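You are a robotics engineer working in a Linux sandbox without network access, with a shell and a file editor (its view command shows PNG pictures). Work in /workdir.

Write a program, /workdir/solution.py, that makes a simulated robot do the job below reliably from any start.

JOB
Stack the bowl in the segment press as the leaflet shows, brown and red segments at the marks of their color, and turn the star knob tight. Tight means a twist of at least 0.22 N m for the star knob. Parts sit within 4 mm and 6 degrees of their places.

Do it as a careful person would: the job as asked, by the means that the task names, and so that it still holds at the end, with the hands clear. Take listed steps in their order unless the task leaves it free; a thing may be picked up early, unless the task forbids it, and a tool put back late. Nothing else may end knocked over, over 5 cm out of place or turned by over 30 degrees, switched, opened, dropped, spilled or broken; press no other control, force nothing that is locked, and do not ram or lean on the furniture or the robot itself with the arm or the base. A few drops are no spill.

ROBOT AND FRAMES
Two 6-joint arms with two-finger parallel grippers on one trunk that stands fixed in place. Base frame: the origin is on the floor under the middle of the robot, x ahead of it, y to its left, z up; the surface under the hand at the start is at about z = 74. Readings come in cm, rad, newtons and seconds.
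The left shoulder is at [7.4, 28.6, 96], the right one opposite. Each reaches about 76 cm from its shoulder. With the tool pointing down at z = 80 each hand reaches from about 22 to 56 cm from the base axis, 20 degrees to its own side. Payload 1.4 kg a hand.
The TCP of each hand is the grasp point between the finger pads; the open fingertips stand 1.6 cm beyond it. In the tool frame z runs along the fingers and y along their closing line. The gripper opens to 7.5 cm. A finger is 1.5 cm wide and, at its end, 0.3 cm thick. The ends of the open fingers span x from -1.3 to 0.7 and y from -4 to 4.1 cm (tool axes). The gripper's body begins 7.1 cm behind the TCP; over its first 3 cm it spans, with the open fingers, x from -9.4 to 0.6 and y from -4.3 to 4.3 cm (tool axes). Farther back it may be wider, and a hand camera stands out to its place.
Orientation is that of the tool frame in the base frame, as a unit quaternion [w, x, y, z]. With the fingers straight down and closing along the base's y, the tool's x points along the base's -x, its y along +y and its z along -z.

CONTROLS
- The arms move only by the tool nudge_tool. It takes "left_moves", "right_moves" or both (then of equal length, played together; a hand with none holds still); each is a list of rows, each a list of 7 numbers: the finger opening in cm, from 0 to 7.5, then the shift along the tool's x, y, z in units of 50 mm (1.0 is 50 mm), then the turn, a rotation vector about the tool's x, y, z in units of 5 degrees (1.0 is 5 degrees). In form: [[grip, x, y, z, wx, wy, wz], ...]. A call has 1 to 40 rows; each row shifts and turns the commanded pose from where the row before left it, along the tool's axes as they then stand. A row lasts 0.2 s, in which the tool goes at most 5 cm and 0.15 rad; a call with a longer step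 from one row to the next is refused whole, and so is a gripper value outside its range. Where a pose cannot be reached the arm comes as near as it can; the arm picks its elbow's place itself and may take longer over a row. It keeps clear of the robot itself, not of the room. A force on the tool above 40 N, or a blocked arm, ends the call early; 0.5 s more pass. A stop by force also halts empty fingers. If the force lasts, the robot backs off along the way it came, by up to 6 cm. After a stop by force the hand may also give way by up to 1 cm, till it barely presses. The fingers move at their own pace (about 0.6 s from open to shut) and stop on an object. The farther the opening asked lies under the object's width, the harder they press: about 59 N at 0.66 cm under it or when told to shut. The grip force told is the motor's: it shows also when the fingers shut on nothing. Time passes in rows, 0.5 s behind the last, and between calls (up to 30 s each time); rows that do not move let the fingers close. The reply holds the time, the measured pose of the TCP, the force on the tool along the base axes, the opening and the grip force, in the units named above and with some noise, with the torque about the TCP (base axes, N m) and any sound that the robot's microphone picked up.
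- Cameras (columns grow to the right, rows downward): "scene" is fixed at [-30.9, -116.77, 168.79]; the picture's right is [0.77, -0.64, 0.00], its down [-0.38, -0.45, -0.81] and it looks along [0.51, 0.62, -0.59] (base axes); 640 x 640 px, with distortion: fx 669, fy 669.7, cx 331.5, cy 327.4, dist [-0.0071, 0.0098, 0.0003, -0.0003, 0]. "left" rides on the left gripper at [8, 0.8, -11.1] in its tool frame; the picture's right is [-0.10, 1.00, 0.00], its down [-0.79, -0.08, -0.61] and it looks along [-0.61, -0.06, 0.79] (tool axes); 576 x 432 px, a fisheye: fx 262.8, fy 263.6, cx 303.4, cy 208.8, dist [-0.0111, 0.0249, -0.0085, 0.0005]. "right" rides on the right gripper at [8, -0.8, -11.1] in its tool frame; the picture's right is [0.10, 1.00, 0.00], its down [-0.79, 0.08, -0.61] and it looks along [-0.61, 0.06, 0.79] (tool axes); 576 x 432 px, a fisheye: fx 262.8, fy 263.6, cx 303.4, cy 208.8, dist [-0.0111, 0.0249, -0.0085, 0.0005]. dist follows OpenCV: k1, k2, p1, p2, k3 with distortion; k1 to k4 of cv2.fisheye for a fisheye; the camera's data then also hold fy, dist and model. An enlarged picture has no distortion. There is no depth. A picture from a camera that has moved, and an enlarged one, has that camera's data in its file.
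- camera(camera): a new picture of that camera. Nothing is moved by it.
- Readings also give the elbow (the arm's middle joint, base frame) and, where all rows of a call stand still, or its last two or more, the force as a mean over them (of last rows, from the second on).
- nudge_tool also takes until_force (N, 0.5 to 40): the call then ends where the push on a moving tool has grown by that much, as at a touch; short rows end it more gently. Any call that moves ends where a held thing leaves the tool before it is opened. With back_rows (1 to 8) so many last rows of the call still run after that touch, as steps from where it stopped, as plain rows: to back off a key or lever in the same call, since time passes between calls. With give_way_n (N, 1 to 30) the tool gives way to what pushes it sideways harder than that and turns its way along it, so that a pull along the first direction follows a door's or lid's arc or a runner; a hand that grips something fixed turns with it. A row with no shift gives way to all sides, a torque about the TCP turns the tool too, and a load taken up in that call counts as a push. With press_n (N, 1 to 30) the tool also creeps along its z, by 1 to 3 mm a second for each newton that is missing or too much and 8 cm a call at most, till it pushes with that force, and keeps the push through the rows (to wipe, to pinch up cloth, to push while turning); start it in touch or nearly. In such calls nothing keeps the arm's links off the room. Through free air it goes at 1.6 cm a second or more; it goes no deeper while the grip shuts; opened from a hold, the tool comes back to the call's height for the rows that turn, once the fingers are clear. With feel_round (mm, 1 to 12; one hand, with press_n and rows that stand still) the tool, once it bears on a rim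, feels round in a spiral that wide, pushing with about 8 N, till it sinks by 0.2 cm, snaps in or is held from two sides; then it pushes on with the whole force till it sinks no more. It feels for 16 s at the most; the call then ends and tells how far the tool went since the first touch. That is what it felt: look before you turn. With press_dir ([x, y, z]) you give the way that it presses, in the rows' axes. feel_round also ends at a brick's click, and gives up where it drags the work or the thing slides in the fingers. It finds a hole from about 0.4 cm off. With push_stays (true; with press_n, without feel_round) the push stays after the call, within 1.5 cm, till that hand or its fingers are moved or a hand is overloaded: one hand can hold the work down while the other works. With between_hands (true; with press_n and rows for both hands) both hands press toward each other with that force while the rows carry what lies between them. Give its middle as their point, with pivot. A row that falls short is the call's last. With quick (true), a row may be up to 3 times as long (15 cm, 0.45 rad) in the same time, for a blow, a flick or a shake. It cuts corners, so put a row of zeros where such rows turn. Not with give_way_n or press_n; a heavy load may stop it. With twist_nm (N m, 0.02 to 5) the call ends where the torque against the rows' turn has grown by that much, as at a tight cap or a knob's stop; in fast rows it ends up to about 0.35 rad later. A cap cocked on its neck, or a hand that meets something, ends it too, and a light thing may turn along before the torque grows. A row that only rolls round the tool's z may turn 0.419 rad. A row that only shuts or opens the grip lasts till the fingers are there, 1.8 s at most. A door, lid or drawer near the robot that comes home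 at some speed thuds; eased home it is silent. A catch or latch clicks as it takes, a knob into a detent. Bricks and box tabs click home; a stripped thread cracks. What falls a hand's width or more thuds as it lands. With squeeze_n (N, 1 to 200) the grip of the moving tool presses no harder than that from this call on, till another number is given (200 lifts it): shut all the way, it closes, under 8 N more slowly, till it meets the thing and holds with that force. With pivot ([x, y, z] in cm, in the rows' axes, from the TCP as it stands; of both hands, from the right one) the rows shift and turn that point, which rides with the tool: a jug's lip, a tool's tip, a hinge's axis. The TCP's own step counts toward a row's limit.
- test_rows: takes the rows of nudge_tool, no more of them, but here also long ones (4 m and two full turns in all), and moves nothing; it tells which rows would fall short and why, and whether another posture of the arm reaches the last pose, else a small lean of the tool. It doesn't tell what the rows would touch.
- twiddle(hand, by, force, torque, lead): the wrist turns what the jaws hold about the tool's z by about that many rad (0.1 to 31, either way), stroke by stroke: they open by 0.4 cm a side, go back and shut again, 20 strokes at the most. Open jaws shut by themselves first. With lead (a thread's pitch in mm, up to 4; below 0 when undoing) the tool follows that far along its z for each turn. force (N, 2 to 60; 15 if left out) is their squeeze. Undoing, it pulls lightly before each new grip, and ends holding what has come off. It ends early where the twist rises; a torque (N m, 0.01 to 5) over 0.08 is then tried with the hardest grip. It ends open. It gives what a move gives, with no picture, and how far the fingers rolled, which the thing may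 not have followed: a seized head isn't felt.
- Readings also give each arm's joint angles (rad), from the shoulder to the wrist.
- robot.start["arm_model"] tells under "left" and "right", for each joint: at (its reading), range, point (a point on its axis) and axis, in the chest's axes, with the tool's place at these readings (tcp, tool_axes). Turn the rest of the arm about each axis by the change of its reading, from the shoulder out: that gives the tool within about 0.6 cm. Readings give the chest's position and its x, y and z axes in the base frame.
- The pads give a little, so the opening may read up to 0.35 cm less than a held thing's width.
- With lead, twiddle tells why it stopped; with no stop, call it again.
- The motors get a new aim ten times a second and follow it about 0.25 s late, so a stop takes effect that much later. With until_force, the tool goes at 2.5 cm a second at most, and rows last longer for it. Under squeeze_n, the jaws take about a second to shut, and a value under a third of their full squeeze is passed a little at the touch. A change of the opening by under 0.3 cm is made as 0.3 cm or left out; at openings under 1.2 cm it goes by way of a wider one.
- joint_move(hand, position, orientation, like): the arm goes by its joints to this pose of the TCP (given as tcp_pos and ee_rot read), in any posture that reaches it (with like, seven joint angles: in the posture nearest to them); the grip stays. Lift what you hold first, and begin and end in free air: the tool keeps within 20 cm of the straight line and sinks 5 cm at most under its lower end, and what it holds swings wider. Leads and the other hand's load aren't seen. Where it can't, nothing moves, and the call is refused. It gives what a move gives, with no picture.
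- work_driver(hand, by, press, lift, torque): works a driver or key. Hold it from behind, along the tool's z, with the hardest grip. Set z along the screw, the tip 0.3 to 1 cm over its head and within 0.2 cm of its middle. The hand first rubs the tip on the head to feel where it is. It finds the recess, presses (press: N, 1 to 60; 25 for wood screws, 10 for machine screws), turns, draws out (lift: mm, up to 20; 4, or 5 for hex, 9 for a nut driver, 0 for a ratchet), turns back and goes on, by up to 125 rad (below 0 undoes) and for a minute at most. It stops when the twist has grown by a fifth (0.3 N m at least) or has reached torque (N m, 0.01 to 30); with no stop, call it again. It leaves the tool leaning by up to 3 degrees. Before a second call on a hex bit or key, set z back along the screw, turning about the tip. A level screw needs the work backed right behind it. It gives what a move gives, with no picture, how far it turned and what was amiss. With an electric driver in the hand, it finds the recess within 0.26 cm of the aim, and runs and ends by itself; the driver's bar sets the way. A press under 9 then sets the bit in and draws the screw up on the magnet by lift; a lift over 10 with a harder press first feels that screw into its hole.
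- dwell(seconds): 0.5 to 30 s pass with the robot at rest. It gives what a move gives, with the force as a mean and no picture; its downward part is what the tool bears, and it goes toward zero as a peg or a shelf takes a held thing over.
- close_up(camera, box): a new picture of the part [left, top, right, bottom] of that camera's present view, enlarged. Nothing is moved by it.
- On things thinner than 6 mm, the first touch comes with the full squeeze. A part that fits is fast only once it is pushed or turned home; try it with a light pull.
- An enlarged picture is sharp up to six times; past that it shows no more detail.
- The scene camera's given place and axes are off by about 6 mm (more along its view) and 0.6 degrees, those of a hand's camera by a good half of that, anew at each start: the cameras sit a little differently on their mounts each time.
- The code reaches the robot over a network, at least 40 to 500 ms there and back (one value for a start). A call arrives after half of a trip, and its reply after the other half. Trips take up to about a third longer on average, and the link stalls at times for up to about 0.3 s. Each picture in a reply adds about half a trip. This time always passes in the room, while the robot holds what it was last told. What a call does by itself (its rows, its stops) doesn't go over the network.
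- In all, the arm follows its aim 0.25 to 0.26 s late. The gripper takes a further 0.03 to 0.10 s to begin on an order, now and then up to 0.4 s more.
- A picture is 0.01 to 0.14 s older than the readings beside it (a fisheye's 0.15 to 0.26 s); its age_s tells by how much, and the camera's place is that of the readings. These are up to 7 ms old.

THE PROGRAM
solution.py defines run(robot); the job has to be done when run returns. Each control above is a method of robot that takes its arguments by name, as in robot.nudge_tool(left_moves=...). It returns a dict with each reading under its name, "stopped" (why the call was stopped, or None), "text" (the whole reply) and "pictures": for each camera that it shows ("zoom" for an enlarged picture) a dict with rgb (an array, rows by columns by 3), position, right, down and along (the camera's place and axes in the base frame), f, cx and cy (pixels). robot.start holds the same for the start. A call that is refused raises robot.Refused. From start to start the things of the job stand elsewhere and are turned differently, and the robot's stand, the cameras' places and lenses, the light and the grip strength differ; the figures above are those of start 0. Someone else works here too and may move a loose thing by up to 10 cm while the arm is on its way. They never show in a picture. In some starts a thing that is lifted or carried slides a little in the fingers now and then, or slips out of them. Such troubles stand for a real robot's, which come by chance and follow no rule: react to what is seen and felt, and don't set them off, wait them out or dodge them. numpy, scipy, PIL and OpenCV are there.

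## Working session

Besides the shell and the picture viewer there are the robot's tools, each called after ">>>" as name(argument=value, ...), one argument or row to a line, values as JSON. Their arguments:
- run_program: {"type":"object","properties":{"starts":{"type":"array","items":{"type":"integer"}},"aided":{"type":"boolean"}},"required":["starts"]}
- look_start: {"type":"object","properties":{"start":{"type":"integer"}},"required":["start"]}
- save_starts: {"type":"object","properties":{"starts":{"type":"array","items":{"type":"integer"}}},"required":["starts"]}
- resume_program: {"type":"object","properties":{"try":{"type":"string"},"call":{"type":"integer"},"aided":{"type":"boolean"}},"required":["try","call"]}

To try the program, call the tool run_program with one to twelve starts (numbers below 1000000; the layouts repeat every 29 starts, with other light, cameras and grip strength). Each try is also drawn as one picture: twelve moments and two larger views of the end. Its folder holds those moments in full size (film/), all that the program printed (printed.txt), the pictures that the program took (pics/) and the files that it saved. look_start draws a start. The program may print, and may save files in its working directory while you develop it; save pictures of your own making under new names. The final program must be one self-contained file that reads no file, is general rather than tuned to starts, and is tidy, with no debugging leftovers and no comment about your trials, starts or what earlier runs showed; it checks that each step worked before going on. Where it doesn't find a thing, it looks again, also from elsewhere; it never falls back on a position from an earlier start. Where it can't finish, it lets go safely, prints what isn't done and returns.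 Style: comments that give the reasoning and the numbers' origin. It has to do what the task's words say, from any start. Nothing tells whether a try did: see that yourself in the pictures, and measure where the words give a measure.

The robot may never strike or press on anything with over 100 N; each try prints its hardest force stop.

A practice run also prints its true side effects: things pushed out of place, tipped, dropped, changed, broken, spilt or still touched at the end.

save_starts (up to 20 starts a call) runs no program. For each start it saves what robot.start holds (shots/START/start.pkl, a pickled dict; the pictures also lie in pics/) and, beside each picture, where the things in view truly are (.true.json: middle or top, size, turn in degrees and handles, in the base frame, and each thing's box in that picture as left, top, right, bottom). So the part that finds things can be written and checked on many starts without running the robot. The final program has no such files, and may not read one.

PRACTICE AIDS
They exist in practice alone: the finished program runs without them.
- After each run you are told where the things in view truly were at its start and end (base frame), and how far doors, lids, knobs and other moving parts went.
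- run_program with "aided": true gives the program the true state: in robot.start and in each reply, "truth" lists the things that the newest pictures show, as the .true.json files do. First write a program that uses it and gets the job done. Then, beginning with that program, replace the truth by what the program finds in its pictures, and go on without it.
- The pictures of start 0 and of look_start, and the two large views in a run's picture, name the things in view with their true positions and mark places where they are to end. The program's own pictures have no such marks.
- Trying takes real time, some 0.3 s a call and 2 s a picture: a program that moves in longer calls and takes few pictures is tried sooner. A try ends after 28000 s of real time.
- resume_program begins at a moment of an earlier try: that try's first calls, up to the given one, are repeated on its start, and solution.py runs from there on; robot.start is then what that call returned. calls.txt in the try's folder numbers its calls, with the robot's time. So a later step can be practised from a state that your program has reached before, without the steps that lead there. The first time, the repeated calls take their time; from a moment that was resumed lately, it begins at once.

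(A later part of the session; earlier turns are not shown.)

```bash
cd /workdir/dev; wc -l src/*
```

```text
    85 src/10_geometry.py
   118 src/20_shapes.py
   242 src/30_view.py
    87 src/35_press.py
   125 src/37_parts.py
   299 src/38_find.py
   104 src/40_chain.py
    39 src/45_hand.py
   289 src/50_arm.py
   153 src/55_room.py
   207 src/60_plan.py
   272 src/70_sight.py
   429 src/80_job.py
  2449 total
```

```bash
cd /workdir/dev; cat src/80_job.py
```

```text
# ---------------------------------------------------------------------------------------------
# The job: carrying the parts to their seats in the leaflet's order, and turning the knob.
# ---------------------------------------------------------------------------------------------
SQUEEZE = 50  # N; at half of that, a segment that touches a rim turns between the pads
ROLL = 1.85  # the wrist rolls by 2.06 either way
KNOB_GRIP = pose(DOWN, 1.45 * Z)  # the fingertips reach to the underside of the lobes


def leaflet():
    """The seats, step by step. Heights add up from the parts' own; a ring meets the spider's step at its rim.

    The knob's seat is where it stands on the start of the thread.
    """
    pockets = [Seat(kind, FLOOR, 6.69, angle, DIVIDER_TOP)
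               for kind, angle in zip([PADAUK, MAPLE, WALNUT, MAPLE] * 3, POCKETS)]
    rings = [[Seat(kind, 4.8 + 1.9 * level, rim=5.75 + 1.93 * level)] for level, kind in enumerate(RINGS)]
    return [pockets[::2], pockets[1::2], [Seat(SPIDER, 3.3, angle=60 * DEG)], *rings,
            [Seat(DISC, 10.6)], [Seat(WASHER, 13.6)], [Seat(KNOB, 15.6)]]


class Slipped(Exception):
    """The part has left the fingers."""


class Job(Lookout):
    def __init__(self, robot):
        super().__init__(robot)
        self.steps, self.tight = leaflet(), False

    def open_seats(self):
        """The empty seats of the first step that is not done."""
        return next(filter(None, ([seat for seat in step if seat.thing is None] for step in self.steps)), [])

    def work(self):
        for _ in range(100):  # 19 parts, some of which are carried twice or need a second attempt
            if self.open_seats():
                self.carry(self.choose(self.open_seats()))
            elif self.tighten(self.steps[-1][0]):
                return
        raise Stuck("too many attempts failed")

    def finish(self):
        """Put down what is still held, and take the hands away."""
        for arm in self.arms:
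            if arm.load:
                self.set_aside(arm.load)
        for arm in self.arms:
            self.travel(arm, self.overhead(arm, 55 * DEG))

    def undone(self):
        missing = collections.Counter(seat.kind.name for step in self.steps for seat in step if seat.thing is None)
        return [f"{count} x {name} not in the press" for name, count in missing.items()] + \
            ["the star knob is not tight"] * (not self.tight)

    # ----- Choosing and taking a part -----

    def choose(self, seats):
        """The cheapest carry that serves these seats. If there is none, the parts are looked at anew."""
        room = self.room
        wanted = [t for t in room.things if t.seat is None and any(seat.kind is t.kind for seat in seats)]
        for attempt in range(4):
            for thing in room.things:
                if attempt and thing in wanted and not thing.lost:
                    self.review(thing)
                if thing.lost and (thing in wanted or thing.pose is not None) and (attempt or not thing.hunted):
                    self.hunt(thing, attempt > 1)
                    thing.hunted = thing.lost
            plan = self.best_plan([thing for thing in wanted if not thing.lost], seats)
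            if plan:
                return plan
            if wanted[0].kind in RINGS and not wanted[0].lost:
                self.draw_nearer(wanted[0])
        raise Stuck(f"no way was found to bring a {wanted[0].kind.name} to the press")

    def best_plan(self, things, seats):
        """A part that lies loose on the press goes first; parts that have given trouble go last."""
        def distance(thing):
            return norm((thing.pose - self.room.press)[:2, 3])

        things, plans = [thing for thing in things if distance(thing) < 9.5] or things, []
        for effort in range(3):
            for thing in sorted(things, key=lambda thing: distance(thing) + 20 * thing.failures):
                plans.append(Plan(self.room, thing, self.seats_for(thing, seats), effort))
                if effort and plans[-1].cost < np.inf:
                    break
            best = min(plans, key=lambda plan: plan.cost + 3 * plan.thing.failures, default=None)
            if best and best.cost < (np.inf if effort else 1.7 * CARRY_COST):
                return best
        return None

    def seats_for(self, thing, seats):
        loose = [t.body for t in self.room.things if t.seat is None and not t.lost and t is not thing]
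        return [seat for seat in seats if seat.kind is thing.kind
                and all(apart((seat.kind.solids, self.room.press @ seat.pose), body, 0.1) > -0.1 for body in loose)]

    def draw_nearer(self, ring):
        """Hook a ring that lies too far off to be gripped, and draw it over the board toward the arm."""
        arm = self.nearest_arm(ring.pose[:3, 3])
        if norm((ring.pose[:3, 3] - arm.foot)[:2]) < 55:  # then distance is not what hinders
            return
        tool, pull = hook_for(self.room, arm, ring)
        if tool is not None and self.travel(arm, arm.joints_for(shift(Z * HOVER) @ tool)):
            self.observe(arm, arm.look_round(), ring)
            tool, pull = hook_for(self.room, arm, ring)
            say("HOOK", tool is not None and tool[:3, 3], tool is not None and tool[:3, 2], pull)
        if tool is not None and not ring.lost and self.travel(arm, arm.joints_for(shift(Z * HOVER) @ tool)):
            if not arm.glide(tool, 0.25, free=False) and not arm.glide(shift(pull) @ tool, 0.15, free=False):
                ring.pose = shift(pull - unit(pull)) @ ring.pose  # the fingers meet its wall after about 1 cm
            arm.glide(shift(Z * HOVER) @ arm.tool)

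    def carry(self, plan):
        arm, thing = plan.arm, plan.thing
        try:
            if self.pick(plan):
                self.deliver(plan)
        except Slipped:
            thing.pose, thing.lost, arm.load = arm.tool @ inverse(plan.grip), True, None
            arm.set_grip(plan.pinch.width + plan.spare(plan.seat)[0])
            arm.glide(shift(Z * 2) @ arm.tool)

    def pick(self, plan):
        """Take the thing as planned and lift it. Returns whether the fingers closed on it."""
        arm, thing, kind, width = plan.arm, plan.thing, plan.thing.kind, plan.pinch.width
        thing.failures += 1
        thing.spurned.append(thing.pose @ plan.grip)
        arm.grip = width + plan.spare()[0]
        for _ in range(3):
            expected = thing.pose @ plan.grip
            if not self.travel(arm, arm.joints_for(shift(approach(kind, thing.pose, expected)) @ expected)):
                return False
            self.observe(arm, arm.look_round(), thing)
            plan.obstacles, tool = self.room.obstacles(thing), thing.pose @ plan.grip
            miss = gap(expected, tool)
            if thing.lost or norm(miss[3:]) > 0.3 or not plan.is_clear(arm, thing.pose, plan.grip, width):
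                thing.failures -= 0.7
                thing.spurned.pop()
                return False
            if norm(miss[:3]) < 1.2:
                break
        away, lift = approach(kind, thing.pose, tool), self.room.lift(thing)
        stopped = arm.glide(shift(2.5 * unit(away)) @ tool, still=0, free=False) or arm.glide(shift(0.25 * Z) @ tool)
        if not stopped:
            arm.settle(tool, 0.12)
            grip = inverse(thing.pose) @ arm.tool
            # Closing centres the part.
            plan.grip = grip @ shift(Y * carry(inverse(grip) @ plan.grip, Z * TIP)[1])
            arm.set_grip(0.0, squeeze_n=SQUEEZE)
        if stopped or not self.holds(plan):
            arm.set_grip(width + plan.spare()[0])
            arm.glide(shift(away) @ arm.tool)
            return False
        arm.load = plan
        arm.glide(shift(Z * lift) @ arm.tool, free=lift == HOVER)
        return True

    def holds(self, plan):
        return max(plan.pinch.width - 0.9, 0.2) < plan.arm.opening < plan.pinch.width + 0.7

    def inspect(self, plan, doubt):
        """Make sure that the part is still held, and see how. Returns the picture."""
        if plan.arm.interrupted:
            plan.arm.set_grip(0.0)
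        if not self.holds(plan):
            raise Slipped
        view = plan.arm.look_round()
        self.see_held(view, plan, doubt)
        return view

    # ----- Carrying it, and putting it down on the board -----

    def deliver(self, plan):
        """Bring the held part to where it is to go. If the grip will not do for that, plan anew with it."""
        arm, aside, sought = plan.arm, False, False
        for _ in range(7):
            self.inspect(plan, -1)
            tool = self.release_pose(plan)
            if aside or not plan.is_clear(arm, tool @ inverse(plan.grip), plan.grip, plan.pinch.width, plan.seat):
                if not self.replan(plan, aside):
                    break
                tool = self.release_pose(plan)
            above = shift(Z * (plan.seat.arrival if plan.seat else HOVER)) @ tool
            q = arm.joints_for(above)
            arrived = self.travel(arm, q if arm.leeway(q) > 0.03 else arm.nearest(above, arm.joints))
            if arrived and plan.seat and not sought and self.see_press(arm, arm.look_round(), plan.thing) is None:
                sought, aside = self.study_press(arm, 2), False  # it has been moved
            elif arrived and (self.insert(plan) if plan.seat else self.lay_down(plan)):
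                return
            else:
                aside = not arm.interrupted
        self.set_aside(plan)

    def release_pose(self, plan):
        """The tool's pose for letting go, with the grip as it truly is."""
        kind = plan.thing.kind
        if plan.seat:
            return kind.like(self.room.press @ plan.seat.pose, plan.tool @ inverse(plan.grip)) @ plan.grip
        T = plan.target
        return shift(Z * (BOARD + kind.drop(T) - T[2, 3])) @ kind.like(T, plan.tool @ inverse(plan.grip)) @ plan.grip

    def replan(self, plan, aside):
        seats = self.seats_for(plan.thing, self.open_seats())
        for effort in range(3):
            other = Plan(self.room, plan.thing, seats, effort, plan, aside)
            if other.cost < np.inf:
                plan.seat, plan.tool, plan.target, plan.effort = other.seat, other.tool, other.target, effort
                return True
        return False

    def let_go(self, plan, away):
        """Open as widely as there is room for, since the hand sways by some mm as it starts to rise, and leave."""
        arm, bodies = plan.arm, self.room.bodies()

        def closeness(opening):
            return sum(np.exp(-4 * apart((hand(opening, arm.side), arm.tool), body, 1.5)) for body in bodies)

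        arm.load = None
        arm.set_grip(min(np.minimum(plan.pinch.width + np.array([0.7, 1.3, 1.9, 2.5]), 7.5), key=closeness))
        arm.glide(shift(away) @ arm.tool, free=False)

    def lay_down(self, plan):
        arm, thing, kind = plan.arm, plan.thing, plan.thing.kind
        self.observe(arm, self.inspect(plan, 0.05), held=thing)
        arm.glide(shift(Z * (BOARD + kind.drop(thing.pose) - thing.pose[2, 3])) @ arm.tool, 0.25, free=False)
        T = arm.tool @ inverse(plan.grip)
        R = turn_onto(T[:3, :3] @ kind.nearest_rest(T)[0], -Z) @ T[:3, :3]
        T = pose(R, [*T[:2, 3], BOARD + kind.drop(R)])
        self.let_go(plan, approach(kind, T, arm.tool))
        thing.pose, thing.failures, thing.spurned = T, min(thing.failures, 0.5), []
        self.observe(arm, arm.look_round(), thing)
        return True

    def set_aside(self, plan):
        """Put the part on a free spot, tilted as it is; failing that, on whatever is under it."""
        arm, thing, kind = plan.arm, plan.thing, plan.thing.kind
        T, plan.obstacles = arm.tool @ inverse(plan.grip), self.room.obstacles(thing)
        for spot, yaw in itertools.product(self.room.free_spots(thing), wrap(POCKETS)):
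            tool = pose(turn(Z * yaw) @ T[:3, :3], spot + Z * kind.drop(T)) @ plan.grip
            if plan.is_clear(arm, tool @ inverse(plan.grip), plan.grip, plan.pinch.width) and \
                    self.travel(arm, arm.joints_for(shift(Z * HOVER) @ tool)):
                break
        T = arm.tool @ inverse(plan.grip)
        arm.glide(shift(Z * (BOARD + kind.drop(T) - T[2, 3])) @ arm.tool, 0.2, free=False, until_force=20)
        self.let_go(plan, Z * HOVER)
        thing.lost = True

    # ----- Putting it into the press -----

    def sight(self, plan, doubt=0.2):
        """From one picture: the grip, and the pose that the part is to have in its seat."""
        arm, thing = plan.arm, plan.thing
        press = self.see_press(arm, self.inspect(plan, doubt), thing)
        thing.pose = arm.tool @ inverse(plan.grip)
        return thing.kind.like((self.room.press if press is None else press) @ plan.seat.pose, thing.pose)

    def steer(self, plan, goal, **options):
        """A small move of the held part toward a pose, judged at the middle of its underside."""
        point = carry(plan.arm.tool @ inverse(plan.grip), -Z * plan.thing.kind.half)
        return plan.arm.correct(goal @ plan.grip, point=point, **options)

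    def miss(self, plan, goal):
        """The step that would bring the middle of the held part's underside to where a pose has it."""
        below = shift(-Z * plan.thing.kind.half)
        return gap(plan.arm.tool @ inverse(plan.grip) @ below, goal @ below)

    def height(self, plan, target):
        return (inverse(target) @ plan.arm.tool @ inverse(plan.grip))[2, 3]

    def line_up(self, plan, target, offset):
        """Come down to the gate in short steps, so that most joints keep their way while errors are taken out."""
        up = plan.seat.gate
        plan.arm.glide(shift(Z * (up + 1.0) + offset) @ target @ plan.grip)
        for height in (0.6, 0.25, 0, 0, 0, 0, None):
            target = self.sight(plan)
            miss = self.miss(plan, shift(offset) @ target @ shift(Z * up))
            say("gate", miss * MM)
            if height is None or norm(miss[:2]) < plan.seat.play and norm(miss[3:]) < 0.03 and miss[2] > -0.45:
                break
            if not self.steer(plan, shift(offset) @ target @ shift(Z * (up + height))) and not height:
                break
        return target

    def enter(self, plan, target, offset):
        """Go down past the rim. Returns the seat's pose as seen anew, and whether the part went in.

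        The arm presses with 15 N for each cm that it is held back, so it is led by half a cm at the most. Where
        the part stands on the rim, it is led sideways too, further each time, until friction lets it slide in.
        """
        end, stalls = max(plan.seat.gate - 1.3, 0), 0
        while stalls < 4 and self.height(plan, target) > end + 0.12:
            before, lead = self.height(plan, target), 0.25 if stalls else 0.5
            goal = shift(offset) @ target @ shift(Z * max(before - lead, end - 0.08))
            self.steer(plan, goal, pace=0.12, free=False)
            say("  step", self.miss(plan, target @ shift(Z * end)) * MM, plan.arm.force)
            if self.height(plan, target) > before - 0.1:
                stalls, target = stalls + 1, self.sight(plan)
                miss = self.miss(plan, target)
                offset = offset + 1.3 * miss[:3] * [1, 1, 0]
                offset *= min(1, 0.4 / max(norm(offset), 1e-6))
                say("  stall", miss * MM, offset * 10)
                if norm(miss[3:]) > 0.1 or -miss[2] < end + 0.25:
                    break
            else:
                offset = 0.5 * offset
        target = self.sight(plan)
        say("down", self.miss(plan, target @ shift(Z * end)) * MM)
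        return target, self.height(plan, target) < end + (0.45 if end else 0.25)

    def insert(self, plan):
        """Put the held part into its seat and let go. Returns False if it is still held, over the seat."""
        arm, thing, kind, seat = plan.arm, plan.thing, plan.thing.kind, plan.seat
        for attempt in range(5):
            if kind is KNOB:  # once it is on the thread, turning it back would turn the press
                self.wind(arm, plan.grip, seat.pose[2, 3] + seat.arrival, 30 * DEG - ROLL, 1)
            offset = polar(0.08 * (attempt > 1), 2.1 * attempt)
            target = self.line_up(plan, self.sight(plan, 0.03 - 0.1 * attempt), offset)
            target, entered = self.enter(plan, target, offset)
            if entered and (kind is not KNOB or self.start_thread(plan)):
                break
            arm.glide(shift(Z * (seat.arrival - self.height(plan, target))) @ arm.tool)
        else:
            return False
        if kind is KNOB:
            self.let_go(plan, 0 * Z)
            thing.seat, seat.thing = inverse(self.room.press) @ thing.pose, thing
            return True
        while self.height(plan, target) > 0.15:
            before = self.height(plan, target)
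            arm.glide(shift(Z * (0.5 if before > 1 else -0.08)) @ target @ plan.grip, 0.2, free=False)
            if self.height(plan, target) > before - 0.15:
                break
        if seat.gate > 1.3:
            target = self.sight(plan)
            say("seat", gap(thing.pose, target) * MM, arm.force)
        self.let_go(plan, Z * max(HOVER, approach(kind, target, arm.tool)[2]))
        thing.pose = target
        self.confirm(arm, thing, seat)
        return True

    def confirm(self, arm, thing, seat):
        """Count a part as seated if a picture shows it well within the 4 mm and 6 degrees allowed."""
        point, share = thing.pose[:3, 3], 0.8 if thing.failures < 2 else 0.92
        for _ in itertools.chain([None], self.visit(arm, point, 20, 3)):
            view = arm.look_round()
            fit, miss = self.sits(arm, view, thing, seat)
            say("LEFT", thing.kind.name, miss * MM, fit.match, fit.count)
            notefit("left", view, thing.kind.name, fit)
            if fit.match > 0.5 and norm(miss[:3]) < share * 0.4 and norm(miss[3:]) < share * 6 * DEG:
                thing.seat, seat.thing = thing.kind.like(seat.pose, inverse(self.room.press) @ fit.pose), thing
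                return
        thing.lost = True

    # ----- The star knob -----

    def roll(self, arm):
        """How far the hand is rolled clockwise from the way in which its arm points at the press."""
        return wrap(np.arctan2(*(self.room.press[:3, 3] - arm.foot)[1::-1]) - yaw_of(arm.tool[:3, :3] @ DOWN))

    def wind(self, arm, grip, height, roll, pace, **options):
        """Take the hand round the rod to that roll, as if it held the knob with its middle at that height."""
        yaw, angle = yaw_of(arm.tool @ inverse(grip)), roll - self.roll(arm)
        place = self.room.press[:3, 3] + Z * height
        return arm.trace([pose(turn(Z * (yaw - part)), place) @ grip
                          for part in np.linspace(0, angle, int(abs(angle) / 0.15) + 2)[1:]], pace, **options)

    def start_thread(self, plan):
        """Turn the held knob forward under a light push. Returns whether it is then seen or felt to be on the rod."""
        arm = plan.arm
        self.wind(arm, plan.grip, plan.seat.pose[2, 3] - 0.15, ROLL, 0.6, free=False, twist_nm=0.2)
        miss = self.miss(plan, self.sight(plan))
        say("thread", miss * MM)
        if norm(miss[:2]) < 0.17 and miss[2] > -0.15:
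            return True
        before = arm.tool
        arm.glide(shift(Z * 0.8) @ before, 0.15, free=False)  # a pull of 12 N at the most
        say("pull", gap(before, arm.tool) * MM)
        return arm.tool[2, 3] < before[2, 3] + 0.4

    def tighten(self, seat):
        """Run the knob down in light, quick strokes, and tighten it in a firm, slow one. Returns whether it is tight.

        Stops on torque leave out the joints' friction, so one at 0.35 N m is safely over the 0.22 asked for.
        """
        thing, press = seat.thing, self.room.press
        arm = min(self.arms, key=lambda arm: norm(arm.foot - press[:3, 3]))
        height, snug = seat.pose[2, 3] - 0.4, False  # half way down the thread's free length
        tool = pose(turn(Z * np.arctan2(*(press[:3, 3] - arm.foot)[1::-1])), press[:3, 3] + Z * height) @ KNOB_GRIP
        arm.set_grip(6.2)
        if norm((arm.tool - tool)[:3, 3]) > 1.5:
            if not self.travel(arm, arm.nearest(shift(Z * 3.5) @ tool, self.overhead(arm, 0))) or arm.glide(tool):
                return False
        for _ in range(24):
            self.wind(arm, KNOB_GRIP, height, -0.8 if snug else -ROLL, 1)
            seen = self.see_knob(arm, thing)
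            if snug and seen:  # two lobes on each pad, so that closing does not turn it
                askew = wrap(yaw_of(arm.tool) - yaw_of(thing.pose), 60 * DEG)
                self.wind(arm, KNOB_GRIP, height, self.roll(arm) + askew, 0.5)
            self.wind(arm, KNOB_GRIP, height, self.roll(arm), 0.3)
            arm.set_grip(0.0, squeeze_n=40 if snug else 12)
            if not 3.8 < arm.opening < 5.2:
                thing.lost, thing.seat, seat.thing = True, None, None
            elif snug:
                stopped = self.wind(arm, KNOB_GRIP, height - 0.1, self.roll(arm) + 0.45, 0.09, free=False, twist_nm=0.35)
                self.tight, snug = "torque" in (stopped or ""), False
            else:
                snug = bool(self.wind(arm, KNOB_GRIP, height - 0.1, ROLL, 0.7, free=False, twist_nm=0.15))
            say("stroke", thing.seat is not None and thing.seat[:3, 3] * 10, seen, snug, self.tight, arm.opening)
            arm.set_grip(6.2)
            if self.tight or thing.lost:
                break
        arm.glide(shift(Z * 3.5) @ arm.tool, free=False)
        if self.tight and self.see_knob(arm, thing) and thing.seat[2, 3] > height:
            self.tight = False
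            raise Stuck("the star knob has jammed before it reached the washer")
        say("knob at", thing.seat is not None and thing.seat[:3, 3] * 10)
        return self.tight


def run(robot):
    job = Job(robot)
    try:
        try:
            job.prepare()
            job.work()
        finally:
            job.finish()
    except (Stuck, robot.Refused) as reason:
        print("Stopped:", reason)
    for item in job.undone():
        print("Not done:", item)
```

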